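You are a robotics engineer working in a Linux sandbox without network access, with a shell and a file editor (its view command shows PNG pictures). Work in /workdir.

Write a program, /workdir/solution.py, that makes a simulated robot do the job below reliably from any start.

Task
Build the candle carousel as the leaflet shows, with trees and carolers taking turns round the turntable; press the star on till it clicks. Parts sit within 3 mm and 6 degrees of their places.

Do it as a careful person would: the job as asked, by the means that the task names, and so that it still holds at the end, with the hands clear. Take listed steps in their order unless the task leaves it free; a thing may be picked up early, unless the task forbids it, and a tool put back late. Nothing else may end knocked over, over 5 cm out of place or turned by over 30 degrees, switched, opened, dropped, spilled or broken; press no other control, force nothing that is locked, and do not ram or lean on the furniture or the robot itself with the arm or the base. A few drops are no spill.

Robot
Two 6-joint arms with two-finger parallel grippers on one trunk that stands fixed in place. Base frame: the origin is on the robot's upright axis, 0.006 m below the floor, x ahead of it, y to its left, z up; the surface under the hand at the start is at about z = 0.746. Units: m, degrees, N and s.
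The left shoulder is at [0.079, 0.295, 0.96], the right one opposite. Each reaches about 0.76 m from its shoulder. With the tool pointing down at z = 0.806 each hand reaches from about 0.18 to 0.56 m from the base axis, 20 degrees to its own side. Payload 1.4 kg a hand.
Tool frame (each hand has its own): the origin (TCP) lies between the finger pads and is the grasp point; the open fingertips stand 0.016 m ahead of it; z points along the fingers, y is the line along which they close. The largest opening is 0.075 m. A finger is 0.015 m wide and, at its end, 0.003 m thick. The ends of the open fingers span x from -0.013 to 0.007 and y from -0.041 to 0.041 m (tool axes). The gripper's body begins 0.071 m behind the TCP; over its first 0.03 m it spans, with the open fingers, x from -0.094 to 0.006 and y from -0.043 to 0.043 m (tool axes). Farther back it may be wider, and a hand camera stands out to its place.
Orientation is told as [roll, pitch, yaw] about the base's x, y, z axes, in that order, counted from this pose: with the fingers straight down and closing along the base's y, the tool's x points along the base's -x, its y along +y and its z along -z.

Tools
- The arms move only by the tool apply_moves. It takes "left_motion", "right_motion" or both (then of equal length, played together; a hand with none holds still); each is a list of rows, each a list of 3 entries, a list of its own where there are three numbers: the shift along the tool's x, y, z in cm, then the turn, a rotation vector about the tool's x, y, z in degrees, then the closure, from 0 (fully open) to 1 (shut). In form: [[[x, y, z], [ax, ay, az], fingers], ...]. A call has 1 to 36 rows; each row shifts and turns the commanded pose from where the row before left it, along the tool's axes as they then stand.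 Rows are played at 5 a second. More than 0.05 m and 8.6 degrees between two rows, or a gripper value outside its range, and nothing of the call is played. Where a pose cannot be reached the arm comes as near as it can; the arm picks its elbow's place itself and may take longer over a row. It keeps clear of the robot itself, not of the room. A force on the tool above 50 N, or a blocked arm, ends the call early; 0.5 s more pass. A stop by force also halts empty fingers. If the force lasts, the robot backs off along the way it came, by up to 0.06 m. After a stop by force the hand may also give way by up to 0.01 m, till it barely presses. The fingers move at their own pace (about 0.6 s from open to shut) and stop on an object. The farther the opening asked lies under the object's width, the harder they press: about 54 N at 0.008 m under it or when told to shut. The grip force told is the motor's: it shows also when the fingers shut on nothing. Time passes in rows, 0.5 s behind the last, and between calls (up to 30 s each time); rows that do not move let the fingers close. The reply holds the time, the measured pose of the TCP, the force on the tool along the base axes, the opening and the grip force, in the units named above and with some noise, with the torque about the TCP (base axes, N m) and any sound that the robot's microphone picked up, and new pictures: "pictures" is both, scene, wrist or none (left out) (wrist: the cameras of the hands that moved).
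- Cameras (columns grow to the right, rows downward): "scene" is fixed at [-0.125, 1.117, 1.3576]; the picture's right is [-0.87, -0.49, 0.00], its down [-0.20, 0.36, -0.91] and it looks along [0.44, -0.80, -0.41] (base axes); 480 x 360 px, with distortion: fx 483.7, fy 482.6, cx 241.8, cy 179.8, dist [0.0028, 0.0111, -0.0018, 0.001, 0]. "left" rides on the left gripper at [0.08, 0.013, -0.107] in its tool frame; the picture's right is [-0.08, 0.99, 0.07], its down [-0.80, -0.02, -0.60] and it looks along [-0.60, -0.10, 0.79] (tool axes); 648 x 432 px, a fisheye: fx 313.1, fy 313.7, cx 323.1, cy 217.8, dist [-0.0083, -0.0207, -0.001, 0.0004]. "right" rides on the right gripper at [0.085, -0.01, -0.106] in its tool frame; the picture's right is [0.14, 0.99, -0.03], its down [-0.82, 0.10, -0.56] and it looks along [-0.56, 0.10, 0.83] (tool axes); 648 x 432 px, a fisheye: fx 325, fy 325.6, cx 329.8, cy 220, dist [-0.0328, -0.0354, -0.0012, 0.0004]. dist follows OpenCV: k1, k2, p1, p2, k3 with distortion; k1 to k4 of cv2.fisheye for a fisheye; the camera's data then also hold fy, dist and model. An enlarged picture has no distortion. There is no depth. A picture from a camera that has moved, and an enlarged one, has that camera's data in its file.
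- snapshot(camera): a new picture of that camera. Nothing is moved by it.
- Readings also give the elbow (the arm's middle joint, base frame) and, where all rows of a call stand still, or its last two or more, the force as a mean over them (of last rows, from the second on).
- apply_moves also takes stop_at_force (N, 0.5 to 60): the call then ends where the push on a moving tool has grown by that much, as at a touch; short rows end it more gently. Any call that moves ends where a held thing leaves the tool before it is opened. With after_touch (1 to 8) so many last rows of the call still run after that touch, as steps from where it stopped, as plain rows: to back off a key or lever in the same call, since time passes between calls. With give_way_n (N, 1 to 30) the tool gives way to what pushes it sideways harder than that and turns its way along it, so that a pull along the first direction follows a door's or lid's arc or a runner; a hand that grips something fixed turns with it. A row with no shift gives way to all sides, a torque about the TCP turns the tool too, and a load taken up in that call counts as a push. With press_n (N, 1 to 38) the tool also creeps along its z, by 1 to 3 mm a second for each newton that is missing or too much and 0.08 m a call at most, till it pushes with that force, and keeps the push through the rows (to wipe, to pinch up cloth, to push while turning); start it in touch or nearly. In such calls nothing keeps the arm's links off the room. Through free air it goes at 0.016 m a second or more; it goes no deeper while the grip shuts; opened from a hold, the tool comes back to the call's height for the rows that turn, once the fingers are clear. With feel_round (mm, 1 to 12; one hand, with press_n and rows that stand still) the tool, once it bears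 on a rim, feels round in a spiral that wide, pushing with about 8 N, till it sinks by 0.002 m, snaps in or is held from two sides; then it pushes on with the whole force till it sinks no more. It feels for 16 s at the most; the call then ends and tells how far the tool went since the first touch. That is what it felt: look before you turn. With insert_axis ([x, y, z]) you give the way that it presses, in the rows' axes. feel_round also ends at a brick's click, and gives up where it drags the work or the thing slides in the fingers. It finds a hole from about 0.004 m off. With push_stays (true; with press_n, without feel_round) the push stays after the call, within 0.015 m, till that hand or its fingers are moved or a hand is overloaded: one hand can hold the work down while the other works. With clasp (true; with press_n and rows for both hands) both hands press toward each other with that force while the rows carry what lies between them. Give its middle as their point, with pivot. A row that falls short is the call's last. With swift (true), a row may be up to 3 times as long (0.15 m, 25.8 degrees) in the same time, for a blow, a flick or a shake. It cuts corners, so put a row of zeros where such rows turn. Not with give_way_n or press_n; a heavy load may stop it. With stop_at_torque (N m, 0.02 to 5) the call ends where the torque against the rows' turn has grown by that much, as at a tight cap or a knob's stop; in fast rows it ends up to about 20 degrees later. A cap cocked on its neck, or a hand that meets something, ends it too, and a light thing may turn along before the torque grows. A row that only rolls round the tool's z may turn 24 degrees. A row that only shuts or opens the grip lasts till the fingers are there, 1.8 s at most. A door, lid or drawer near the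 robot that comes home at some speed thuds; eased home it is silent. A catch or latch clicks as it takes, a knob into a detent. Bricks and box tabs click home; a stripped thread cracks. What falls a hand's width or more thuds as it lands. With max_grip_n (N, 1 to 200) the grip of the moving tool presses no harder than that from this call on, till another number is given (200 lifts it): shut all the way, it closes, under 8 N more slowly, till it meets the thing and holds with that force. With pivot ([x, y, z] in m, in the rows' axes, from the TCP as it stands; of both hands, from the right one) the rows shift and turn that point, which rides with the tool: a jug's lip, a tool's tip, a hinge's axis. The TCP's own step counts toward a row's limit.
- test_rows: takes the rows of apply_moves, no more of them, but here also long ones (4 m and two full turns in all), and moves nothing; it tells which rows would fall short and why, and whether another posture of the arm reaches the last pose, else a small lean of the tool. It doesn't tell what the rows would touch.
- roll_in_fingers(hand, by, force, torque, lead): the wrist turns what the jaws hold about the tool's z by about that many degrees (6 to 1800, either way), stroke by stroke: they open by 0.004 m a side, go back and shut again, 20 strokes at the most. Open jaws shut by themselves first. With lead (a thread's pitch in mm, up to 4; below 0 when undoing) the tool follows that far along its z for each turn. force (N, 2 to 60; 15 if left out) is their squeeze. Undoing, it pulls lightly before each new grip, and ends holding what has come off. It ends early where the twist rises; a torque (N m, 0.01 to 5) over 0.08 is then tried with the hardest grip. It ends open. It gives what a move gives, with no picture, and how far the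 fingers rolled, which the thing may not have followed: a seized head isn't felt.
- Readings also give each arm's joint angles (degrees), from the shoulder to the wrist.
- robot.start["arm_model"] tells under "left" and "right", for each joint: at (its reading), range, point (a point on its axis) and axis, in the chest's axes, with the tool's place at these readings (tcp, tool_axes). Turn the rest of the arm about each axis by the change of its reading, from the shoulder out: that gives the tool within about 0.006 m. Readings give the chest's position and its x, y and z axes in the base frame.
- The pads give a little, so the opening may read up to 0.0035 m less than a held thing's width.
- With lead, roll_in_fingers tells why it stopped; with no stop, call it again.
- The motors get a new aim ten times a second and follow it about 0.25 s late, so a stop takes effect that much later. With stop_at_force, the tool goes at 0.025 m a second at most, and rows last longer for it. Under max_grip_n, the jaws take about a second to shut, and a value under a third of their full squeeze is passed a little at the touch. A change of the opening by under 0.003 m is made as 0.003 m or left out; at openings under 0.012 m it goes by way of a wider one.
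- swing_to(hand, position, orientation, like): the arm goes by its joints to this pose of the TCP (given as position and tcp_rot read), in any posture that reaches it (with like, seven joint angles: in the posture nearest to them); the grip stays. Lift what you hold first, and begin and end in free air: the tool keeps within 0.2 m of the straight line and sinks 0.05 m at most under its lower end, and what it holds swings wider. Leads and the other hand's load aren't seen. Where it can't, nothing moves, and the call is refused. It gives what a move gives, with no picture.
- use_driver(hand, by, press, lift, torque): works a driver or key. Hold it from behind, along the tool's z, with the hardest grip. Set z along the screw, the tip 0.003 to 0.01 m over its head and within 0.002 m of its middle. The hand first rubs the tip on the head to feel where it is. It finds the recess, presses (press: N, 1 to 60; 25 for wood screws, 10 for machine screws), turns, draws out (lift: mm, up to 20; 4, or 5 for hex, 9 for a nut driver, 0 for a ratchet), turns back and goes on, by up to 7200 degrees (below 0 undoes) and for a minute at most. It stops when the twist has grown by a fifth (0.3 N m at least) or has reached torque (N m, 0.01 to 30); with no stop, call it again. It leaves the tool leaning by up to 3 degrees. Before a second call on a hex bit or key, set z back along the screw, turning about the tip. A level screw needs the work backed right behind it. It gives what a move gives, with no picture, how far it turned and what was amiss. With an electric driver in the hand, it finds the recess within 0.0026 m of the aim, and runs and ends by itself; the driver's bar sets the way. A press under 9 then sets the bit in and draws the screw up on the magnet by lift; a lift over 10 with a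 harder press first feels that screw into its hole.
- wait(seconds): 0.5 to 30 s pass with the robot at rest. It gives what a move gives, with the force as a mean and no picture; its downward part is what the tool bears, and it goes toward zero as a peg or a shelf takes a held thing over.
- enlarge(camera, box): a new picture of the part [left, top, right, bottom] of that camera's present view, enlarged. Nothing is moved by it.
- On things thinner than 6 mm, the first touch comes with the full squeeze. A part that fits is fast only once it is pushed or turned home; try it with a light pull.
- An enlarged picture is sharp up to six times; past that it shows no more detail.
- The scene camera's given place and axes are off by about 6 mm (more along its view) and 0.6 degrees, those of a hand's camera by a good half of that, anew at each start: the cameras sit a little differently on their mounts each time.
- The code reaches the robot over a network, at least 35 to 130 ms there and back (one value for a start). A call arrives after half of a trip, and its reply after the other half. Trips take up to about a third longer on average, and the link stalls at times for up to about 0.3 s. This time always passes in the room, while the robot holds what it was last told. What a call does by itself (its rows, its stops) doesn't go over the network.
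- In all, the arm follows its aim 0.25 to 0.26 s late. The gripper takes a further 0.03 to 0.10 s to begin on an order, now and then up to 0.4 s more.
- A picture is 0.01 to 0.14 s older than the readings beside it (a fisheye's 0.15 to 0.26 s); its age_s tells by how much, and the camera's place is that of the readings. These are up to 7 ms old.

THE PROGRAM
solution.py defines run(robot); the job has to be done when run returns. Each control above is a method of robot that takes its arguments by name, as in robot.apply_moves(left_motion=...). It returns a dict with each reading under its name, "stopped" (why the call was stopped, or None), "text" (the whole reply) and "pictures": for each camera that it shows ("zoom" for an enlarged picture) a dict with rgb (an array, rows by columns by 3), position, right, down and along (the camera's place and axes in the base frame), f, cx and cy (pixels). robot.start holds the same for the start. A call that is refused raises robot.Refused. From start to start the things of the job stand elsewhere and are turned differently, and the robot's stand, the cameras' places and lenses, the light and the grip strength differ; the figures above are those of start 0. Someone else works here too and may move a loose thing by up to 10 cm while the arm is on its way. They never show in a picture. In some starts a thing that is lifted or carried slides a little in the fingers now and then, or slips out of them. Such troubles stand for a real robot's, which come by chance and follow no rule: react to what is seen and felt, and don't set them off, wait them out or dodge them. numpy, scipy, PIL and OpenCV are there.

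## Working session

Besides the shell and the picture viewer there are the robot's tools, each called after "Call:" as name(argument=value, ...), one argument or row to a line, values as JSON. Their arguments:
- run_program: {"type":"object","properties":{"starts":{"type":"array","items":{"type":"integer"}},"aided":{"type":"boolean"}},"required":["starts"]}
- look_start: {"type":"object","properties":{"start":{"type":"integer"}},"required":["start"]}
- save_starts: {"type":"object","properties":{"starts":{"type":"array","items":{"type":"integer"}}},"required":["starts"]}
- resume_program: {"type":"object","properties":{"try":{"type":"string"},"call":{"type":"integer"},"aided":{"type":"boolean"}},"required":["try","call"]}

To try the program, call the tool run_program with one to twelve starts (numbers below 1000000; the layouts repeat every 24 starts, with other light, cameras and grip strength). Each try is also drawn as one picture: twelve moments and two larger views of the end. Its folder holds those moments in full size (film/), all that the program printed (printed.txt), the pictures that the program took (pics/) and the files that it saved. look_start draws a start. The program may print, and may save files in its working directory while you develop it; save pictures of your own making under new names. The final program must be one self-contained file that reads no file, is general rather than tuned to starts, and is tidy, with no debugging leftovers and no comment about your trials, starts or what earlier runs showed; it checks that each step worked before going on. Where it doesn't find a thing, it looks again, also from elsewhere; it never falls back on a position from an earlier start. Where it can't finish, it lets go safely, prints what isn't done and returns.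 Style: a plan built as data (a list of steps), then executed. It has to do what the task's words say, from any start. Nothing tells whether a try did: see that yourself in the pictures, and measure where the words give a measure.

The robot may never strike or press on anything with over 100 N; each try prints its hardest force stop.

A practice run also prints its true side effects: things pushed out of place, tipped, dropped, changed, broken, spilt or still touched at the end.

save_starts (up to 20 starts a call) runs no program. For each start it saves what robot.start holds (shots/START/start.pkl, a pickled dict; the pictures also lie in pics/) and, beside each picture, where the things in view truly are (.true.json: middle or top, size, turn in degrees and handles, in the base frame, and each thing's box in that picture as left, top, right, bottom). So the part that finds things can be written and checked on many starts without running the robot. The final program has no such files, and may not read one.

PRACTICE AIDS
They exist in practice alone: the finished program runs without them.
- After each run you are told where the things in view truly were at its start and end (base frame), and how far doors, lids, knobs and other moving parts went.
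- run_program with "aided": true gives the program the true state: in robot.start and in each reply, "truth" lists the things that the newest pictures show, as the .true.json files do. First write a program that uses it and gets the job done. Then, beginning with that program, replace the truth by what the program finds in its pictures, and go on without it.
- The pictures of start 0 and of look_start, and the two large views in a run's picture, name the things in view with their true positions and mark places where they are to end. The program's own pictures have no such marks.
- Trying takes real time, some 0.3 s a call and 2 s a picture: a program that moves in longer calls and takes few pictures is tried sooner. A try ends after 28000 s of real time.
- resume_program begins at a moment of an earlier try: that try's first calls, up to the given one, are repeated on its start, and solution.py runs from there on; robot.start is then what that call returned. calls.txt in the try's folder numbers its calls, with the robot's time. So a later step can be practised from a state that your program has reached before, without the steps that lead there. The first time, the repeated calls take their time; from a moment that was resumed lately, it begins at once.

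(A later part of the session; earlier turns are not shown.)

```bash
cd /workdir && cat src/h_planning.py src/i_bench.py
```

```text
# ---------------------------------------------------------------- room to move

WIDE_BERTH = 0.04
TRAVEL_GAP = 0.027
JOINT_PACE = np.array([1.6, 1.4, 1.1, 1.1, 1.2, 1.3])


class NoWay(Trouble):
    """An arm cannot get there."""


def travel_time(a, b):
    return norm((a - b) * JOINT_PACE)


def berth(body):
    """The extra distance to keep from a part that stands tall and loose."""
    tippy = body.kind in (PILLAR, SPINDLE, CANDLE) and body.parent is None and not lies(body.world)
    return 5 * MM * tippy


class Space:
    """What an arm has to keep clear of."""

    def __init__(self, arm, floor, bodies):
        self.arm, self.floor = arm, floor
        self.bodies = [(body, berth(body), *body.bounds(berth(body))) for body in bodies]

    def gaps(self, centres, radii, limit=WIDE_BERTH):
        """The least distance, up to limit, of each set of balls from the bodies."""
        x, y, z = points = np.ascontiguousarray(centres.reshape(-1, 3).T)
        radii = np.broadcast_to(radii, centres.shape[:-1]).ravel()
        free = np.minimum(radii + limit, z - self.floor)
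        for body, extra, low, high in self.bodies:
            near = np.flatnonzero((z - free < high[2]) & (y + free > low[1]) & (y - free < high[1]))
            near = near[(x[near] + free[near] > low[0]) & (x[near] - free[near] < high[0])]
            if len(near):
                distances = body.distance(points[:, near].T, free[near] + extra)
                free[near] = np.minimum(free[near], distances - extra * ramp(distances - radii[near], -2 * MM, 8 * MM))
        return (free - radii).reshape(centres.shape[:-1]).min(-1)

    def clearance(self, joints, opening, limit=WIDE_BERTH, load=None, top=0.0):
        """The arm's least gap in each posture, with the points of a load in the tool's frame.

        The fingertips may touch a level top at the given height. The robot keeps off its own shelf by the motors'
        angles, so there has to be room by those too.
        """
        centres, radii = self.arm.balls(joints, opening, load=load)
        tips = np.flatnonzero(finger_balls(0)[:, 2] > 0)
        centres[:, tips, 2] = np.maximum(centres[:, tips, 2], top + 11 * MM)
        gaps = np.minimum(self.gaps(centres, radii, limit), self.arm.own_gap(joints))
        near = Space(None, 0, [SHELF]).gaps(centres[:, ::3], radii[::3], 0.07) < 0.06
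        if near.any():
            as_read = self.arm.balls(self.arm.motors_for(joints[near]), opening)
            gaps[near] = np.minimum(gaps[near], Space(None, 0, [SHELF]).gaps(*as_read) - 3 * MM)
        return gaps

    def waypoints(self, ends):
        """Postures that lead up, back or aside from the two ends, and some that lie over the way between them."""
        random = np.random.default_rng(0)
        shares = np.clip(random.uniform(-0.5, 1.5, (200, 1)) + random.normal(0, 0.25, (200, 6)), 0, 1)
        lift, bend = random.uniform(0, 0.7, 200), random.uniform(-1.2, 0.6, 200)
        nodes = ends[0] + shares * (ends[1] - ends[0])
        nodes[:, 1:4] += lift[:, None] * np.c_[-np.ones(200), -bend, 1 + bend]
        up, back = (np.outer(a[1:], UP) for a in grid((0, 0.035, 0.07, 0.11, 0.16, 0.22), (0, 0.05, 0.1)))
        aside = np.concatenate([ring_of(6, 0.05, 7 * height) + height * UP for height in (0.03, 0.1, 0.17)])
        for tool in tool_pose(self.arm.hand, ends):
            nodes = np.r_[nodes, self.arm.solve(np.r_[pose(up) @ tool @ pose(-back), shifted(tool, aside)])[0]]
        return nodes[self.arm.solve(tool_pose(self.arm.hand, nodes))[1] > 0]

    def route(self, goal, opening, load=None):
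        """Stations on a clear way from where the arm is to the goal, and for each whether the way to it is narrow."""
        ends = np.array([self.arm.joints, goal])
        end_gaps = self.clearance(ends, opening, TRAVEL_GAP, load)

        def narrowness(path):
            """From 0 where there is all the room that is wished to 1 where there is just enough."""
            away = travel_time(path[:, None], ends)
            wished = np.minimum((end_gaps - 2 * MM + 0.04 * away).min(1), TRAVEL_GAP - MM)
            least = np.clip((end_gaps - 3.5 * MM + 0.004 * away).min(1), 4 * MM, 9 * MM)
            return ramp(self.clearance(path, opening, TRAVEL_GAP, load), wished, np.minimum(least, wished - 1.5 * MM))

        if end_gaps[1] < 0 or self.arm.solve(tool_pose(self.arm.hand, goal))[1] < 0:
            raise NoWay(f"there is no room for the {self.arm.hand} arm")
        nodes = self.waypoints(ends)
        nodes = np.r_[ends, nodes[narrowness(nodes) < 0.6]]
        costs, checked = travel_time(nodes[:, None], nodes) + 0.3 + narrowness(nodes), {}
        for _ in range(300):
            before = dijkstra(costs, indices=0, return_predecessors=True)[1]
            stations = [1]
            while stations[0] > 0:
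                stations.insert(0, before[stations[0]])
            if stations[0] < 0:
                break
            legs = list(zip(stations, stations[1:]))
            for a, b in sorted(set(legs) - set(checked)):
                path = np.linspace(nodes[a], nodes[b], int(40 * travel_time(nodes[a], nodes[b])) + 4)
                worst = checked[a, b] = narrowness(path).max()
                if worst > 0:
                    costs += 0.5 * worst * np.outer(*(np.exp(-travel_time(nodes, nodes[k]) / 0.2) for k in (a, b)))
                    costs[a, b] += 4 * worst if worst < 1 else np.inf
                    break
            else:
                return nodes[stations[1:]], np.array([checked[leg] > 0.1 for leg in legs])
        raise NoWay(f"the {self.arm.hand} arm has no clear way")

    def viewpoints(self, target, distances):
        """Clear postures in which the camera has a target beside the fingers."""
        yaw, tilt, distance = grid(np.arange(-180, 180, 15) * DEG, np.arange(-10, 71, 10) * DEG, distances)
        tools = hand_pose(target, yaw, tilt)
        tools = tools @ pose(-place(self.arm.mount, np.outer(distance, unit([0, -0.3, 1]))))
        joints, room = self.arm.solve(tools)
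        good = np.flatnonzero(room > 0.06)
        good = good[self.clearance(joints[good], WIDEST) > 0.03]
        return joints[good]


# ---------------------------------------------------------------- grips

SPINS = np.arange(0, 360, 15) * DEG
FINGER_ROOM = 11 * MM


class Grips:
    """The grips of a hold: for each style and each spin of the hand, the tool's pose in the part's frame."""

    def __init__(self, kind, hold, scale, tilts=range(-176, 181, 8)):
        sways = np.array([0, -8, 8, -16, 16] if hold.endwise else [0]) * DEG
        height, reach, tilt, sway = grid(np.array(hold.heights) * MM * scale, (5 * MM, 11.5 * MM), np.radians(tilts), sways)
        hands = hand_pose((0, 0, 0), 0.0, tilt) @ pose(rotation=turn(np.outer(sway, (1, 0, 0))))
        hands = hands @ pose(np.outer(reach, -UP) + (MM, 0, 0))
        self.hold, self.width, self.body = hold, hold.width * MM * scale, Body(None, kind.solids, scale)
        self.tools = pose(np.outer(height, UP))[:, None] @ pitched(90 * DEG * hold.endwise) @ spun(SPINS) @ hands[:, None]
        balls = np.r_[finger_balls(round(self.width / MM) + 6), HAND_BALLS + (0, 0, 0, 5 * MM)]
        own_gaps = Space(None, -1, [self.body]).gaps(place(self.tools, balls[:, :3]), balls[:, 3])
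        misfits = np.where(own_gaps > MM, 0, np.inf)
        if hold.facings:
            askew = np.abs(wrap(SPINS - hold.facings[0] * DEG, np.pi))
            misfits = np.where(np.isin(np.rint(SPINS / DEG) % 180, hold.facings), 2 * askew, np.inf)
        styles = 0.2 * (height != height[0]) + 60 * reach + np.minimum(0.4 * tilt ** 2, 1) + 3 * np.abs(sway)
        self.costs = styles[:, None] + misfits

    def costs_at(self, space, frame, lift, allowed=True):
        """What it costs to come to each grip of the part at a pose, and to lift it from there."""
        tools, top = frame @ self.tools, place(frame, self.body.hull())[:, 2].min() * lies(frame)
        tips = [(x, side * (self.width + FINGER_ROOM) / 2, 16 * MM) for x in (-5 * MM, 6 * MM) for side in (-1, 1)]
        depths = np.maximum(top - place(tools, tips)[..., 2].min(-1), 0)
        height = place(frame, self.hold.heights[0] * MM * UP)[2] - top
        skews = np.maximum(self.width * np.abs(tools[..., 2, 1]) + 3 * MM - height, 0)
        allowed = allowed & (depths < 4 * MM) & np.isfinite(self.costs) & (tools[..., 2, 2] < 0.3)
        tools, costs = tools[allowed], np.full(allowed.shape, np.inf)
        stations = [tools @ pose(-UP * share * self.hold.stand_off) for share in (0, 1, 0.2, 0.45, 0.7)]
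        stations += [shifted(tools, share * lift * UP) for share in (0, 0.4, 1)]
        joints, room = space.arm.solve(np.array(stations))
        gaps, openings = np.where(room.min(0) > 0.03, 15 * MM, 0), self.width + np.repeat([FINGER_ROOM, 0], [5, 3])
        for posture, opening, spare in zip(joints, openings, np.array([0, 6, 0, 1, 3, 0, 0, 2]) * MM):
            still = gaps > 0
            if still.any():
                clear = space.clearance(posture[still], opening, 15 * MM + spare, top=top)
                gaps[still] = np.minimum(gaps[still], clear - spare)
        strain = 0.08 / np.maximum(room.min(0), 0.01) + 0.3 * joints[0, :, 4] ** 2 + 0.05 * joints[0, :, 5] ** 2
        costs[allowed] = np.where(gaps > 0, (5 * MM / (gaps + MM)) ** 2 + strain, np.inf)
        return costs + (0.3 * depths + skews) / MM


grips_for = lru_cache(None)(Grips)


def spins_apart(spacing):
    """For each spin, the spins that differ from it by a multiple of spacing; 0 stands for any."""
    step = max(1, round(spacing / SPINS[1]))
    return (np.arange(len(SPINS))[:, None] + np.arange(0, len(SPINS), step)) % len(SPINS)


# ---------------------------------------------------------------- getting to know the bench

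ROUND_THE_BASE = [box((125, 900), (-900, 900), (0, 170), spun(angle)) for angle in np.arange(4) * 90 * DEG]
FAN_SWEEP = [Turned([(0, 2), (90, 2), (90, 16.5), (0, 16.5)])]
LEAFLET = [Block([(x, y, z) for y in (-340, 340) for x, z in ((135, 0), (600, 0), (190, 300), (600, 300))])]


class Bench:
    """The arms and all that is known about the things on the table."""

    def __init__(self, robot):
        self.arms = [Arm(robot, hand) for hand in HANDS]
        self.calibrated, self.table, self.scale, self.zone = False, 0.74, 1.0, pose()
        self.base = Body(BASE, BASE.solids, local=pose((0.48, 0, self.table)))
        self.things, self.boards = [], np.zeros((0, 3))
        self.keep_out = [Body(None, [box((0, 1000), (-800, 800), (700, 915))])]

    def other(self, arm):
        return self.arms[arm is self.arms[0]]

    def built(self):
        """The base and what has been put on it."""
        return [thing for thing in self.things if self.base in thing.chain()]

    def loose(self):
        return [thing for thing in self.things if thing.parent is None and thing.kind in KIT]

    def space(self, arm, without=(), alone=False, also=()):
        bodies = [thing for thing in self.things if thing not in without and thing is not arm.held] + list(also)
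        bodies += [Body(None, FAN_SWEEP, self.scale, fan.world) for fan in bodies if fan.kind is FAN and fan.parent]
        return Space(arm, self.table, bodies + self.keep_out + [SHELF] + ([] if alone else [self.other(arm).bulk()]))

    def picture(self, arm, points=None):
        picture, other = arm.picture(points), self.other(arm)
        picture.screens += [other.bulk(), gripper(other.tool, other.opening)]
        return picture

    def spots(self, spacing):
        """Places on the table where parts may be."""
        x, y = grid(np.arange(-0.3, 0.12, spacing), np.arange(-0.55, 0.55, spacing))
        return place(self.zone, np.c_[x, y, 0 * x])

    def travel(self, arm, goal):
        stations, narrow = self.space(arm).route(goal, max(arm.opening, arm.asked_opening), arm.load())
        arm.drift = np.zeros(6)
        arm.follow(stations, np.where(narrow, 0.09, 0.22 if arm.held is None else 0.16))

    def travel_with_priority(self, arm, goals):
        """Go to the first of these postures; the other arm makes way for all of them. Tells whether it had to."""
        other = self.other(arm)
        if Space(arm, 0, [other.bulk()]).gaps(*arm.balls(goals, WIDEST, load=arm.load())).min() > 25 * MM:
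            with suppress(NoWay):
                self.travel(arm, goals[0])
                return False
        rests = other.rests()
        gaps = Space(other, 0, arm.sweep(goals)).gaps(*other.balls(rests, WIDEST), 2 * WIDE_BERTH)
        self.travel(other, rests[gaps.round(3).argmax()])
        self.travel(arm, goals[0])
        return True

    def stand_by(self, arm, opening=WIDEST):
        if travel_time(arm.rests(), arm.joints).min() > 0.1:
            self.travel(arm, arm.rests()[0])
        if arm.held is None and arm.asked_opening != opening:
            arm.set_fingers(opening)

    def take_view(self, arm, target, distances, rate, also=()):
        """Take an arm to the view of a target that is rated best."""
        joints = self.space(arm, also=also).viewpoints(target, distances)
        merits = np.array([rate(arm.outlook(Frame(tool)), posture)
                           for posture, tool in zip(joints, tool_pose(arm.hand, joints))])
        for k in np.argsort(0.15 * travel_time(joints, arm.joints) - merits)[:6]:
            with suppress(NoWay):
                self.travel(arm, joints[k])
                return arm.set_fingers(WIDEST) if arm.asked_opening < WIDEST else None
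        raise NoWay(f"the {arm.hand} arm has no place to look from")

    def view_from_elsewhere(self, arm, target, earlier):
        """Take the arm to a view of the target in a posture that differs from the earlier ones."""
        def rate(outlook, posture):
            way = outlook.camera.position - target
            novelty = min([2.2] + [travel_time(posture, before) for before in earlier])
            return novelty + 4 * outlook.shows(around, [blocker]).mean() + 5 * min(unit(way)[2], 0.7) - 4 * norm(way)

        blocker, around = self.other(arm).bulk(), target + np.r_[ring_of(6, 0.07), [0 * UP]]
        self.take_view(arm, target, np.arange(0.2, 0.5, 0.04), rate)

    def find_mount(self, arm):
        """Find where the camera sits by the look of the fingers."""
        picture = arm.picture(place(arm.tool.world, np.array([(0, -45, 35), (0, 45, 35), (6, 0, -50)]) * MM))
        fingers = Body(None, picture.screens[0].solids[:4], parent=arm.tool)
        picture.screens = []
        fit = Fit([picture], [fingers], {picture.camera: leeway(picture.camera, 3.5 * MM, 0.3 * DEG)})
        fit.seek(picture, [fingers], 9 * MM).settle(4 * MM, 3 * MM, 2 * MM, 1 * MM, 0.5 * MM)
        if fit.support(fingers) > 0.3:
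            arm.mount = picture.camera.local
        return fit.support(fingers)

    def sight_base(self, arm, reach):
        """The base's pose in the camera's frame, as if of nominal size, or None."""
        base = Body(BASE, BASE.solids, self.scale, self.base.world)
        picture = arm.picture(base.point(ring_of(8, 125) + 15 * UP))
        fit = Fit([picture], [base], {base: leeway(base, 10 * MM, 3 * DEG)}, [self.other(arm).bulk()])
        fit.seek(picture, [base], reach).settle(6 * MM, 4 * MM, 3 * MM, 2 * MM, MM, MM)
        if fit.support(base) > 0.45:
            seen = inverse(picture.camera.world) @ base.world
            return arm, arm.motors - arm.play_taken, pose(seen[:3, 3] / self.scale, seen[:3, :3])
        return None

    def calibrate(self, sightings, mounts):
        """Find the joints' errors, the kit's size and the base's place that explain the sightings."""
        def adopt(values):
            for arm, mount, own in zip(self.arms, mounts, values[5:].reshape(2, -1)):
                arm.errors = USUAL_ERRORS + own[:8] * ERROR_SPREAD
                arm.mount = nudged(pose(), own[8:] * np.repeat([0.6 * MM, 0.35 * DEG], 3)) @ mount
            self.scale = self.base.scale = 1 + 0.05 * values[4]
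            self.table = 0.74 + 0.012 * values[2]
            self.base.world = pose((*values[:2], self.table)) @ spun(10 * values[3])

        def misfit(values):
            adopt(values)
            twists = []
            for arm, motors, seen in sightings:
                camera = tool_pose(arm.hand, motors + arm.slack(motors)) @ arm.mount
                base = camera @ pose(seen[:3, 3] * self.scale, seen[:3, :3])
                twists += [(base[:3, 3] - self.base.position) / MM, base[:2, 2] / (0.25 * DEG),
                           [wrap(yaw_of(base) - 10 * values[3], BASE.period) / (0.25 * DEG)]]
            return np.concatenate(twists + [values])

        guess = np.r_[self.base.position[:2], 0, yaw_of(self.base.world) / 10, np.zeros(29)]
        result = least_squares(misfit, guess, method="lm", max_nfev=4 * 34)
        adopt(result.x)
        for arm in self.arms:
            arm.refresh()
        return result.fun

    def get_bearings(self):
        """Find the base, and learn from views of it where the hands and their cameras truly are."""
        for arm in self.arms:
            self.stand_by(arm, 0.03)
        for arm in self.arms:
            self.find_mount(arm)
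        mounts, sightings = [arm.mount for arm in self.arms], []
        for arm in self.arms[::-1]:
            self.stand_by(self.other(arm))
            postures, count = [], 0
            while count < 5:
                if len(postures) > 10:
                    raise Trouble("the base was not found")
                if postures:
                    aside = np.array([0.03, 0.13 * (-1) ** len(postures), 0]) * (count < 3)
                    self.view_from_elsewhere(arm, self.base.position + aside, postures)
                postures.append(arm.joints)
                if not count and spot_base(arm.picture(), self.base) < FAINTLY_SEEN:
                    continue
                sighting = self.sight_base(arm, 30 * MM)
                if sighting:
                    count += 1
                    sightings.append(sighting)
                    self.calibrate(sightings, mounts)
                if count > 2:
                    self.zone = pose(self.base.position) @ spun(wrap(yaw_of(self.base.world), BASE.period))
                    self.keep_out = [Body(None, solids, local=self.zone) for solids in (LEAFLET, ROUND_THE_BASE)]
                    self.things = [self.base]
        self.base.world, self.calibrated = self.zone, True

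    def find_base_again(self):
        """Find the base anew; what is on it goes with it."""
        base, postures = self.base, []
        for arm in self.arms * 2:
            probe = Body(BASE, BASE.solids, self.scale, pose((*base.position[:2], self.table)))
            self.stand_by(self.other(arm))
            self.view_from_elsewhere(arm, probe.position, postures)
            postures.append(arm.joints)
            if spot_base(self.picture(arm), probe) >= FAINTLY_SEEN:
                yaw = yaw_of(base.world) + wrap(yaw_of(probe.world) - yaw_of(base.world), BASE.period)
                base.world = pose((*probe.position[:2], self.table)) @ spun(yaw)
                picture = self.picture(arm, base.point(octagon(110)))
                loose = {base: leeway(base, (8 * MM, 8 * MM, 0), (0, 0, 3 * DEG)), arm.tool: leeway(arm.tool, MM, 0.3 * DEG)}
                fit = Fit([picture], [base], loose, self.things).seek(picture, [base], 15 * MM)
                if fit.settle(6 * MM, 4 * MM, 3 * MM, 2 * MM, MM).support(base) > 0.45:
                    return
        raise Trouble("the base was not found")

    def look_over(self, points, pictures):
        """Add the picture that adds most to what the earlier ones show of these points; gives the arm that took it."""
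        def quality(picture):
            ways = picture.camera.position - points
            steepness = ramp(unit(ways)[:, 2], 0.3, 0.6) * (1 - 0.5 * ramp(unit(ways)[:, 2], 0.9, 1))
            return picture.shows(points, blockers) * ramp(norm(ways), 0.6, 0.25) * steepness, unit(ways)

        def rate(outlook, _):
            worth, ways = quality(outlook)
            for before, old_ways in earlier:
                worth = worth * (1 - before * ramp(norm(ways - old_ways), 0.7, 0))
            return 8 * np.average(worth, weights=need * near)

        blockers = [thing for thing in self.things if thing.kind is not RACK]
        earlier = [quality(picture) for picture in pictures]
        need = np.prod([np.ones(len(points))] + [1 - 0.7 * worth for worth, _ in earlier], 0)
        close = np.exp(-(cdist(points, points) / 0.2) ** 2)
        near = close[np.argmax(close @ need)]
        target = np.average(points, 0, need * near)
        for arm in sorted(self.arms, key=lambda each: norm(SHOULDER[each.hand] - target)):
            if self.other(arm).bulk().distance(target + 0.15 * UP[None], np.ones(1)) < 0.15:
                self.stand_by(self.other(arm))
            with suppress(NoWay):
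                self.take_view(arm, target, (0.25, 0.31, 0.38), rate)
                pictures.append(self.picture(arm))
                return arm
        raise NoWay("there is no place to look from")

    def stands_scrutiny(self, part, pictures, leniency):
        """Look closely at a part that the pictures show faintly; tells whether an enlarged picture bears it out."""
        arm = self.look_over(place(part.world, part.skeleton()[:8]) + 8 * MM * UP, pictures)
        merit = Sighting(pictures, part, self.things).merit
        close = self.picture(arm, (part.hull()[:, None] + ring_of(4, 8 * MM)).reshape(-1, 3))
        loose = {part: leeway(part, 2 * MM, 2 * DEG, part.middle), close.camera: leeway(close.camera, 3 * MM, DEG / 2)}
        fit = Fit([close], [part], loose, self.things).seek(close, [part], 12 * MM)
        fit.settle(4 * MM, 3 * MM, 2 * MM, 1.5 * MM, MM, 0.7 * MM)
        support = sum(trace.support() @ rarity(trace.normals) for trace in fit.traces)
        note(" " * bool(support + 0.3 * merit > 0.47 + 0.75 * part.kind.contrast) + "scrutiny", part.kind.name, part.middle / MM, lean_of(part.world) / DEG, "merit", merit, support, "spare", support + 0.3 * merit - 0.47 - 0.75 * part.kind.contrast)
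        return merit > 0.2 and support + 0.3 * merit > 0.47 + 0.75 * part.kind.contrast - leniency

    def missing(self):
        kinds = [thing.kind for thing in self.things]
        return [kind for kind, count in KIT.items() for _ in range(count - kinds.count(kind))]

    def take_stock(self):
        """Look the table over till every part that is not built in has been found."""
        def likely(places, effort):
            """At every other try, just the places near where missing parts were last known to be."""
            lost = [hint.middle[:2] for hint in hints if hint not in self.things and hint.kind in self.missing()]
            apart = cdist(places[:, :2], lost).min(1) if lost and effort % 2 else np.zeros(len(places))
            return places[apart < apart.min() + 0.09 + 0.02 * effort]

        pictures, hints, phantoms = [], self.loose(), []
        self.things = [thing for thing in self.things if thing not in hints]
        self.keep_out += hints
        x, y, z = grid(np.arange(-0.24, 0.07, 0.06), np.arange(-0.45, 0.46, 0.06), (0.02, 0.09))
        points, spots = place(self.zone, np.c_[x, y, z]), self.spots(3 * MM)
        for side in [y > 0.1] * 4 + [np.abs(y) < 0.1] * 2 * bool(hints) + [y < -0.1] * 2:
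            self.look_over(points[side], pictures)
        radii = norm(self.base.own(spots))
        spots[:, 2] += np.select([(radii < 0.047) & bool(self.seated), radii < 0.1], [36 * self.scale, 17], 4) * MM
        for effort in range(7):
            if not any(thing.kind is RACK for thing in self.things):
                self.things += find_rack(pictures, self.spots(3 * MM), self.scale)
            sightings = find_parts(pictures, self.missing(), self.things, [h for h in hints if h not in self.things],
                                   likely(spots, effort), self.scale, phantoms, effort)
            self.things += [sighting.body for sighting in sightings]
            note("stock", len(pictures), [(s.body.kind.name, round(s.merit, 2)) for s in sightings if not s.is_beyond_doubt()], [k.name for k in self.missing()])
            for part in (sighting.body for sighting in sightings if not sighting.is_beyond_doubt()):
                self.things.remove(part)
                (self.things if self.stands_scrutiny(part, pictures, 0.025 * effort) else phantoms).append(part)
            if not self.missing():
                break
            for _ in range(2):
                self.look_over(likely(points, effort + 1), pictures)
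        else:
            name = self.missing()[0].name
            for hint in hints:
                self.things += [hint] * (hint not in self.things and hint.kind in self.missing())
            raise Trouble(f"the {name} was not found")
        del self.keep_out[1:]
        spots = self.spots(8 * MM)
        amount, seen = np.sum([picture.sample("warm", spots) for picture in pictures], 0)
        self.boards = spots[(amount > 0.75 * seen) & (norm(spots - self.base.position) > 0.125)]

    def look_at(self, arm, part):
        """Learn from close by where the hand is among the things, and just how a part lies."""
        whole = self.picture(arm)
        near = [thing for thing in self.things if norm(thing.middle - part.middle) < 0.25
                and share_in_sight(whole, thing, self.things) > 0.2]
        if part not in near:
            raise Trouble(f"the {part.kind.name} is out of sight")
        loose = {thing: leeway(thing, 1.5 * MM, 0) for thing in near if thing.parent is None and thing.kind is not RACK}
        fit = Fit([whole], near, {arm.tool: leeway(arm.tool, 4 * MM, 0.6 * DEG), **loose}, self.things)
        before = arm.tool.world  # dev
        fit.seek(whole, near, 14 * MM).settle(4 * MM, 3 * MM, 2 * MM, 1.5 * MM)
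        note("  near", [(t.kind.name[:3], fit.support(t), paint_score([whole], t.kind.marks, t.world[None], t.scale)[0]) for t in near if share_in_sight(whole, t, self.things) > 0.7 and (fit.support(t) < t.kind.contrast or paint_score([whole], t.kind.marks, t.world[None], t.scale)[0] < .15)])
        for thing in near:
            if thing in self.loose() and fit.misses(thing):
                raise Trouble(f"the {thing.kind.name} has been moved")
        arm.trust_tool()
        close = self.picture(arm, part.hull())
        upright = lean_of(part.world) < 8 * DEG and part.kind not in (TURNTABLE, CROSS, FAN)
        angles = np.array([0.7, 0.7, 5 * bool(part.kind.period)] if upright else [4, 4, 5]) * DEG
        was = part.world  # dev
        fit = Fit([close], [part], {part: leeway(part, (3 * MM, 3 * MM, 2 * MM), angles, part.middle)}, self.things)
        fit.seek(close, [part], 7 * MM).settle(3 * MM, 2 * MM, 1.5 * MM, MM, 0.7 * MM)
        note("look", part.kind.name, "tool", twist_between(before, arm.tool.world) / UNITS, "part", twist_between(was, part.world) / UNITS, fit.support(part))
        if fit.support(part) < 0.3 + 0.4 * part.kind.contrast:
            raise Trouble(f"the {part.kind.name} is not where it was")
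```

```bash
cd /workdir && sed -n 1,330p src/j_handling.py
```

```text
# ---------------------------------------------------------------- handling the parts

HOVER = 22
AWKWARD = 6.0


@dataclass(eq=False)
class Seat:
    """Where a part belongs: at a place (mm) on another one.

    gates: the heights (mm) over it at which the part meets a hole or pin; period: the turn between the ways round
    that are right; lean: by how much the part may lean there.
    """
    kind: Kind
    on: Kind
    at: np.ndarray
    gates: tuple
    period: float = 0.0
    lean: float = 6 * DEG


@dataclass
class Move:
    """A way to take a part to a goal, with what it was planned for; grip is the tool's pose in the part's frame."""
    cost: float = np.inf
    arm: Arm = None
    part: Body = None
    grips: Grips = None
    goal: np.ndarray = None
    rise: float = 0.0
    spacing: float = 0.0
    grip: np.ndarray = None


def cheapest(moves):
    return min(moves, key=lambda move: move.cost, default=Move())


def turned_like(frame, other, period):
    """The frame, spun by whole periods (by any angle if the period is 0) to be as like the other as it can."""
    spin = yaw_of(inverse(frame) @ other)
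    return frame @ spun(spin - wrap(spin, period) if period else spin)


def levelling(part):
    """The spin that makes the y axis of a lying part level."""
    return spun(wrap(np.arctan2(part.world[2, 1], part.world[2, 0]), np.pi) * lies(part.world))


def play_of(part):
    """The leeway of a part in its seat."""
    shift, lean = {TURNTABLE: (0.4, 1), SPINDLE: (0.6, 0.5), FAN: (0.8, 2), CROSS: (0.7, 0.4)}.get(part.kind, (0.5, 1))
    spin = 0 if not part.kind.period else 0.7 if part.kind is CROSS else 4
    return leeway(part, shift * MM, np.array([lean, lean, spin]) * DEG)


class Builder(Bench):
    """Picks up parts and puts them in their seats."""

    def __init__(self, robot):
        super().__init__(robot)
        self.seated, self.tried = {}, []

    def bearer(self, seat):
        return next(thing for thing in self.built() if thing.kind is seat.on)

    def pose_of(self, seat):
        return pose(self.bearer(seat).point(seat.at), self.base.world[:3, :3])

    def plan_move(self, arm, part, grips, goal, rise=35 * MM, spacing=360 * DEG, near=None):
        """The best way for an arm to take a part to a pose, or to one spun from it by a multiple of spacing."""
        space, alike, level = self.space(arm, [part], alone=True), spins_apart(spacing), levelling(part)
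        there = grips.costs_at(space, goal @ level, rise)[:, alike]
        costs, tools = grips.costs + there.min(2), part.world @ level @ grips.tools
        costs = costs + grips.costs_at(space, part.world @ level, 40 * MM, np.isfinite(costs))
        for hand, tool in self.tried[:None if near is None else -1]:
            costs += 3 * (hand == arm.hand) * ramp(np.abs((tools - tool) * [1, 1, 1, 15]).max((-1, -2)), 0.7, 0)
        if near is not None:
            costs += 1.5 * np.minimum(np.abs((tools - near)[..., :3, :3]).max((-1, -2)), 0.6)
        style, spin = np.unravel_index(costs.argmin(), costs.shape)
        goal = goal @ spun(SPINS[alike[spin, there[style, spin].argmin()]] - SPINS[spin])
        return Move(costs[style, spin], arm, part, grips, goal, rise, spacing, level @ grips.tools[style, spin])

    def approach(self, move):
        """Bring the open hand round a part, looking on the way; gives the move as it is then."""
        def room(depths):
            """How far the fingers stay from the other things, at these depths behind the grip."""
            balls = finger_balls(round(opening / MM))
            others = Space(arm, 0, [thing for thing in self.things if thing is not part])
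            return others.gaps(place(tool @ pose(np.outer(depths, -UP)), balls[:, :3]), balls[:, 3]).min()

        arm, part = move.arm, move.part
        opening, stand_off = move.grips.width + FINGER_ROOM, move.grips.hold.stand_off
        self.tried.append((arm.hand, part.world @ move.grip))
        for _ in range(3):
            tool = part.world @ move.grip
            arm.asked_opening = np.clip(opening + 2 * room([stand_off]) - 12 * MM, opening, WIDEST)
            self.travel_with_priority(arm, arm.solve(np.array([tool @ pose(-stand_off * UP), tool]))[0])
            self.look_at(arm, part)
            move = self.plan_move(arm, part, move.grips, move.goal, move.rise, move.spacing, near=tool)
            if move.cost == np.inf:
                raise Trouble(f"there is no room to grip the {part.kind.name}")
            if norm(twist_between(tool, part.world @ move.grip)[3:]) < 20 * DEG:
                break
        else:
            raise Trouble(f"no grip on the {part.kind.name} stays good")
        tool = part.world @ move.grip
        arm.asked_opening = opening + np.clip(room(np.arange(0, 50, 8) * MM) - 5 * MM, -3 * MM, 12 * MM)
        for depth, tolerance in ((0.65 * stand_off, 1.5 * MM), (14 * MM, 1.5 * MM), (0, MM)):
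            station = tool @ pose(-depth * UP)
            arm.glide(station)
            first = twist_between(arm.tool.world, station)  # dev
            arm.home_in(station, tolerance=tolerance, tries=2)
            note(" approach", first / UNITS, twist_between(arm.tool.world, station) / UNITS, "open", arm.opening / MM)
            if arm.miss(station, (0, 0, 0)) > 5 * MM:
                arm.glide(tool @ pose(-stand_off * UP))
                raise Trouble(f"the hand did not get to the {part.kind.name}")
        return move

    def close_on(self, move):
        """Grip the part; if it is lying, the fingertips rest lightly on the top under it meanwhile."""
        arm, part, hold, width = move.arm, move.part, move.grips.hold, move.grips.width
        was = arm.tool.world  # dev
        arm.set_fingers(max(width - 12 * MM, 0), TOUCH * lies(part.world))
        note(" closed", arm.opening / MM, "of", width / MM, twist_between(was, arm.tool.world) / UNITS, arm.force)
        if not -7.5 * MM < arm.opening - width < 5 * MM or arm.opening < 1.5 * MM:
            self.let_go(arm, width)
            raise Trouble(f"the fingers missed the {part.kind.name}")
        part.ride_on(arm.tool)
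        core = part.local @ pose(hold.heights[0] * MM * self.scale * UP) @ pitched(90 * DEG * hold.endwise)
        arm.held, axis = part, core[:3, 2]
        held_at = place(core, UP * (axis @ -core[:3, 3]))
        squared = pose(held_at * [1, 0, 1], turn_onto(axis, unit(axis * [1, 0, 1])))
        part.local = arm.grasp = squared @ pose(-held_at) @ part.local

    def let_go(self, arm, width, stand_off=Hold.stand_off):
        """Open the fingers a little and draw them back."""
        if arm.held:
            arm.held.ride_on(None)
            arm.held = None
        arm.set_fingers(width + FINGER_ROOM)
        arm.glide(arm.tool.world @ pose(-stand_off * UP), 0.08)

    def tool_for(self, arm, goal):
        return goal @ inverse(arm.held.local)

    def pick_up(self, move):
        move = self.approach(move)
        self.close_on(move)
        move.arm.glide(shifted(move.arm.tool.world, 42 * MM * UP), 0.07)
        return move

    def watch(self, worker, poses):
        """Have the other hand's camera look from aside at the held part's coming poses; tells whether it can."""
        def rate(outlook, _):
            way, own = outlook.camera.position - middle, place(tools[0], worker.mount[:3, 3]) - middle
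            crossing = abs(np.cross(unit(way * [1, 1, 0]), unit(own * [1, 1, 0]))[2])
            seen = np.split(outlook.shows(np.concatenate(groups), blockers), np.cumsum([len(g) for g in groups[:-1]]))
            foot, whole, base = (each.mean() for each in seen)
            return (4 * foot + 4 * whole) * (0.4 + 0.6 * crossing) + 3 * base - 4 * norm(way) - 2 * abs(unit(way)[2] - 0.55)

        part, tools = worker.held, self.tool_for(worker, poses)
        middle = (2 * poses[:, :3, 3].mean(0) + self.base.position) / 3 + 15 * MM * UP
        groups = [place(poses, ring_of(5, 0.009)).reshape(-1, 3), place(poses, part.skeleton()[:16]).reshape(-1, 3),
                  self.base.point(np.r_[SOCKETS, CUPS, octagon(100)] + 33 * UP)]
        postures = worker.solve(np.r_[tools, tools[-1:] @ pose(-Hold.stand_off * UP)])[0]
        blockers = [thing for thing in self.things if thing.kind in KIT and thing is not part] + [worker.bulk(postures[0])]
        with suppress(NoWay):
            self.take_view(self.other(worker), middle, (0.21, 0.27, 0.34), rate, worker.sweep(postures))
            return True
        return False

    def sight_build(self, arms, focus):
        """Pictures from these hands of the build round some points; the hands' places are learnt from them."""
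        for seat, part in self.seated.items():
            ideal = turned_like(self.pose_of(seat), part.world, 0)
            part.world = nudged(part.world, 0.3 * twist_between(part.world, ideal) * (part.kind is not STAR))
        built, pictures = self.built(), []
        marks = np.concatenate([place(thing.world, thing.skeleton()) for thing in built])
        for arm in arms:
            seen = marks[arm.outlook(arm.tool).shows(marks, [self.other(arm).bulk()])]
            if len(seen) > 20:
                nearest = seen[np.argsort(norm(seen - focus.mean(0)))[:max(70, len(marks) // 2)]]
                pictures.append(self.picture(arm, np.r_[focus, nearest]))
        before = [arm.tool.world for arm in self.arms]  # dev
        loose = {picture.camera.parent: leeway(picture.camera.parent, 3 * MM, 0.7 * DEG) for picture in pictures}
        loose.update({thing: play_of(thing) for thing in built[1:]})
        fit = Fit(pictures, built, loose, self.things)
        for picture in pictures:
            fit.seek(picture, built, 14 * MM)
        fit.settle(4 * MM, 3 * MM, 2 * MM, 1.2 * MM, 0.8 * MM)
        note("  build", len(pictures), fit.support(*built), [twist_between(b, a.tool.world) / UNITS for a, b in zip(self.arms, before)])
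        if pictures and fit.support(*built) < 0.35:
            fit.undo()
            raise Trouble("the base is not where it was")
        for arm in arms:
            arm.trust_tool()
        return fit

    def sight_load(self, arm):
        """See how the held part sits in the fingers and over the build."""
        part, trials = arm.held, []
        wobble, axis = (3 * DEG, heading(0.0)) if part.kind is STAR else (0.7 * DEG, UP)
        pictures = self.sight_build([arm, self.other(arm)], part.hull()).pictures
        if not any(picture.camera.parent is arm.tool for picture in pictures):
            pictures.insert(0, self.picture(arm, part.hull()))
        was = part.local  # dev
        slips = itertools.product((0, -8, 8, -17, 17, -28, 28), (0, -8, 8, -16, 16) if part.kind.period else (0,))
        pivot = part.kind.holds[0].heights[0] * MM * UP
        for (swing, spin), reach in [((0, 0), 6 * MM)] + [(slip, 16 * MM) for slip in sorted(slips, key=norm)[:25]]:
            part.local = pitched(swing * DEG) @ arm.grasp @ pose(pivot, turn(spin * DEG * axis)) @ pose(-pivot)
            twists = leeway(part, (reach / 3, 0.6 * MM, reach / 3), (wobble, 4.4 * reach, wobble),
                            arm.tool.position, arm.tool.world[:3, :3])
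            if part.kind.period:
                twists = np.c_[twists, leeway(part, 0, (0, 0, 4 * DEG))]
            fit = Fit(pictures, [part], {part: twists}, self.things)
            for picture in pictures:
                fit.seek(picture, [part], reach)
            fit.settle(4 * MM, 3 * MM, 2 * MM, 1.4 * MM, MM, 0.7 * MM)
            trials.append((fit.support(part) - 0.05 * bool(trials), part.local))
            if trials[-1][0] > 0.45 + 0.4 * part.kind.contrast:
                break
        support, part.local = max(trials, key=lambda trial: trial[0])
        note("  load", [t[0] for t in trials], twist_between(was, part.local) / UNITS)
        if support < 0.65 * part.kind.contrast:
            part.local = arm.grasp
            raise Trouble(f"the {part.kind.name} is not seen in the fingers")
        if norm(place(part.local, part.corners) - place(arm.grasp, part.corners)).max() > 5 * MM:
            arm.grasp = part.local

    def key_points(self, part):
        """Points of a held part, in the tool's frame, that have to be in the right place."""
        radius = {CROSS: 50, BASE: 40, STAR: 0}.get(part.kind, 12 * bool(part.kind.period))
        return place(part.local, np.r_[ring_of(4, radius), [30 * UP]] * MM)

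    def bring(self, arm, goal, tolerance=MM, tries=3, speed=0.05):
        """Take the held part straight to a pose."""
        arm.glide(self.tool_for(arm, goal), speed)
        first = twist_between(arm.held.world, goal)  # dev
        arm.home_in(self.tool_for(arm, goal), self.key_points(arm.held), tolerance, tries)
        note(" bring", first / UNITS, twist_between(arm.held.world, goal) / UNITS, arm.force)

    def line_up(self, arm, goal):
        """Bring the held part to the pose that goal() gives, and look till it is seen there."""
        for _ in range(4):
            self.bring(arm, goal())
            self.sight_load(arm)
            note(" lined up", twist_between(arm.held.world, goal()) / UNITS)
            if arm.miss(self.tool_for(arm, goal()), self.key_points(arm.held)) < 1.6 * MM:
                return

    def pass_gate(self, arm, over, gate, stop):
        """Lower the held part through a hole's mouth to the height stop, circling more widely at each try."""
        for radius in (0, 1.5 * MM, 2.5 * MM, 2.5 * MM, 3.5 * MM):
            self.line_up(arm, lambda: over(gate + 5))
            heights = np.r_[np.linspace(gate + 2, gate - 3, 13 if radius else 2), np.linspace(gate - 5, stop, 4)]
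            wrist = forward(arm.hand, arm.joints)[3, :3, 3] - arm.held.position
            aside = radius * heading(1.25 * np.arange(len(heights))) + 2.5 * MM * unit(wrist) * [1, 1, 0]
            poses = shifted(np.array([over(height) for height in heights]), aside * (heights > gate - 5)[:, None])
            arm.follow([arm.solve(self.tool_for(arm, poses))[0]], [0.018 if radius else 0.025])
            self.sight_load(arm)
            note(" home", radius / MM, twist_between(arm.held.world, over(max(stop, 0))) / UNITS)
            off = arm.held.position - over(gate)[:3, 3]
            if off[2] < -2.2 * MM - min(norm(off[:2]), 2.5 * MM):
                return
            self.bring(arm, over(gate + 10), tries=0)
        self.bring(arm, shifted(arm.held.world, 15 * MM * UP), tries=0)
        raise Trouble(f"the {arm.held.kind.name} did not go in")

    def insert(self, move, seat):
        """Carry the held part over its seat, line it up by sight, and lower it till it is home."""
        def over(height):
            return pose(self.pose_of(seat)[:3, 3] + height * MM * self.scale * UP, move.goal[:3, :3])

        arm = move.arm
        poses = np.array([over(seat.gates[0] + HOVER), over(seat.gates[-1])])
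        watched = self.watch(arm, poses)
        self.sight_build([self.other(arm)] * watched, poses[:, :3, 3])
        if self.travel_with_priority(arm, arm.solve(self.tool_for(arm, poses))[0]) or not watched:
            self.watch(arm, poses)
        self.sight_load(arm)
        for gate, stop in zip(seat.gates, [*np.add(seat.gates[1:], 15), -2]):
            self.pass_gate(arm, over, gate, stop)
        self.let_go(arm, move.grips.width)

    def check_seated(self, seat, part):
        """See that a part that has been let go is in its seat; a fit far from it has to be clearly better to count."""
        part.ride_on(None)
        pictures, trials = self.sight_build(self.arms, part.hull()).pictures, []
        angles = np.array([3, 3, 4 * bool(part.kind.period)]) * DEG
        for shift, sought in ((0.4 * MM, []), (3 * MM, pictures)):
            fit = Fit(pictures, [part], {part: leeway(part, shift, angles)}, self.things)
            for picture in sought:
                fit.seek(picture, [part], 9 * MM)
            fit.settle(3 * MM, 2 * MM, 1.4 * MM, MM, 0.7 * MM)
            trials.append((fit.support(part) - 0.06 * bool(trials), part.world))
            fit.undo()
        support, part.world = max(trials, key=lambda trial: trial[0])
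        off = twist_between(turned_like(self.pose_of(seat), part.world, seat.period), part.world)
        note("SEATED", part.kind.name, off / UNITS, [t[0] for t in trials], "at", self.base.own(part.position) / MM)
        if support < 0.65 * part.kind.contrast:
            raise Trouble(f"the {part.kind.name} is not seen in its place")
        if norm(off[:2]) > 3 * MM or off[2] > 3.5 * MM or norm(off[3:5]) > seat.lean:
            raise Trouble(f"the {part.kind.name} does not sit right")
        part.ride_on(self.bearer(seat))

    def move_to_seat(self, parts, seat):
        moves = []
        for arm, part, (rank, hold) in itertools.product(self.arms, parts, enumerate(seat.kind.holds)):
            if not hold.endwise:
                grips, rise = grips_for(seat.kind, hold, self.scale), (seat.gates[0] + HOVER) * MM
                move = self.plan_move(arm, part, grips, self.pose_of(seat), rise, seat.period)
                moves.append(replace(move, cost=move.cost + 1.5 * rank))
        return cheapest(moves)

    def next_move(self, seats):
        """The seat to fill next and the move that fills it: strays on the base go first, far seats, and easy moves."""
        parts = [part for part in self.loose() if any(part.kind is seat.kind for seat in seats)]
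        parts = [part for part in parts if norm((part.middle - self.base.position)[:2]) < 0.11] or parts
        seats, options = [seat for seat in seats if any(part.kind is seat.kind for part in parts)], []
        for seat in sorted(seats, key=lambda each: -norm(self.pose_of(each)[:3, 3] - SHOULDER["left"])):
            options.append((seat, self.move_to_seat([part for part in parts if part.kind is seat.kind], seat)))
            if options[-1][1].cost < AWKWARD:
                break
        return min(options, key=lambda option: option[1].cost)

    def fill(self, *seats):
        """Put a part in each of these seats."""
```

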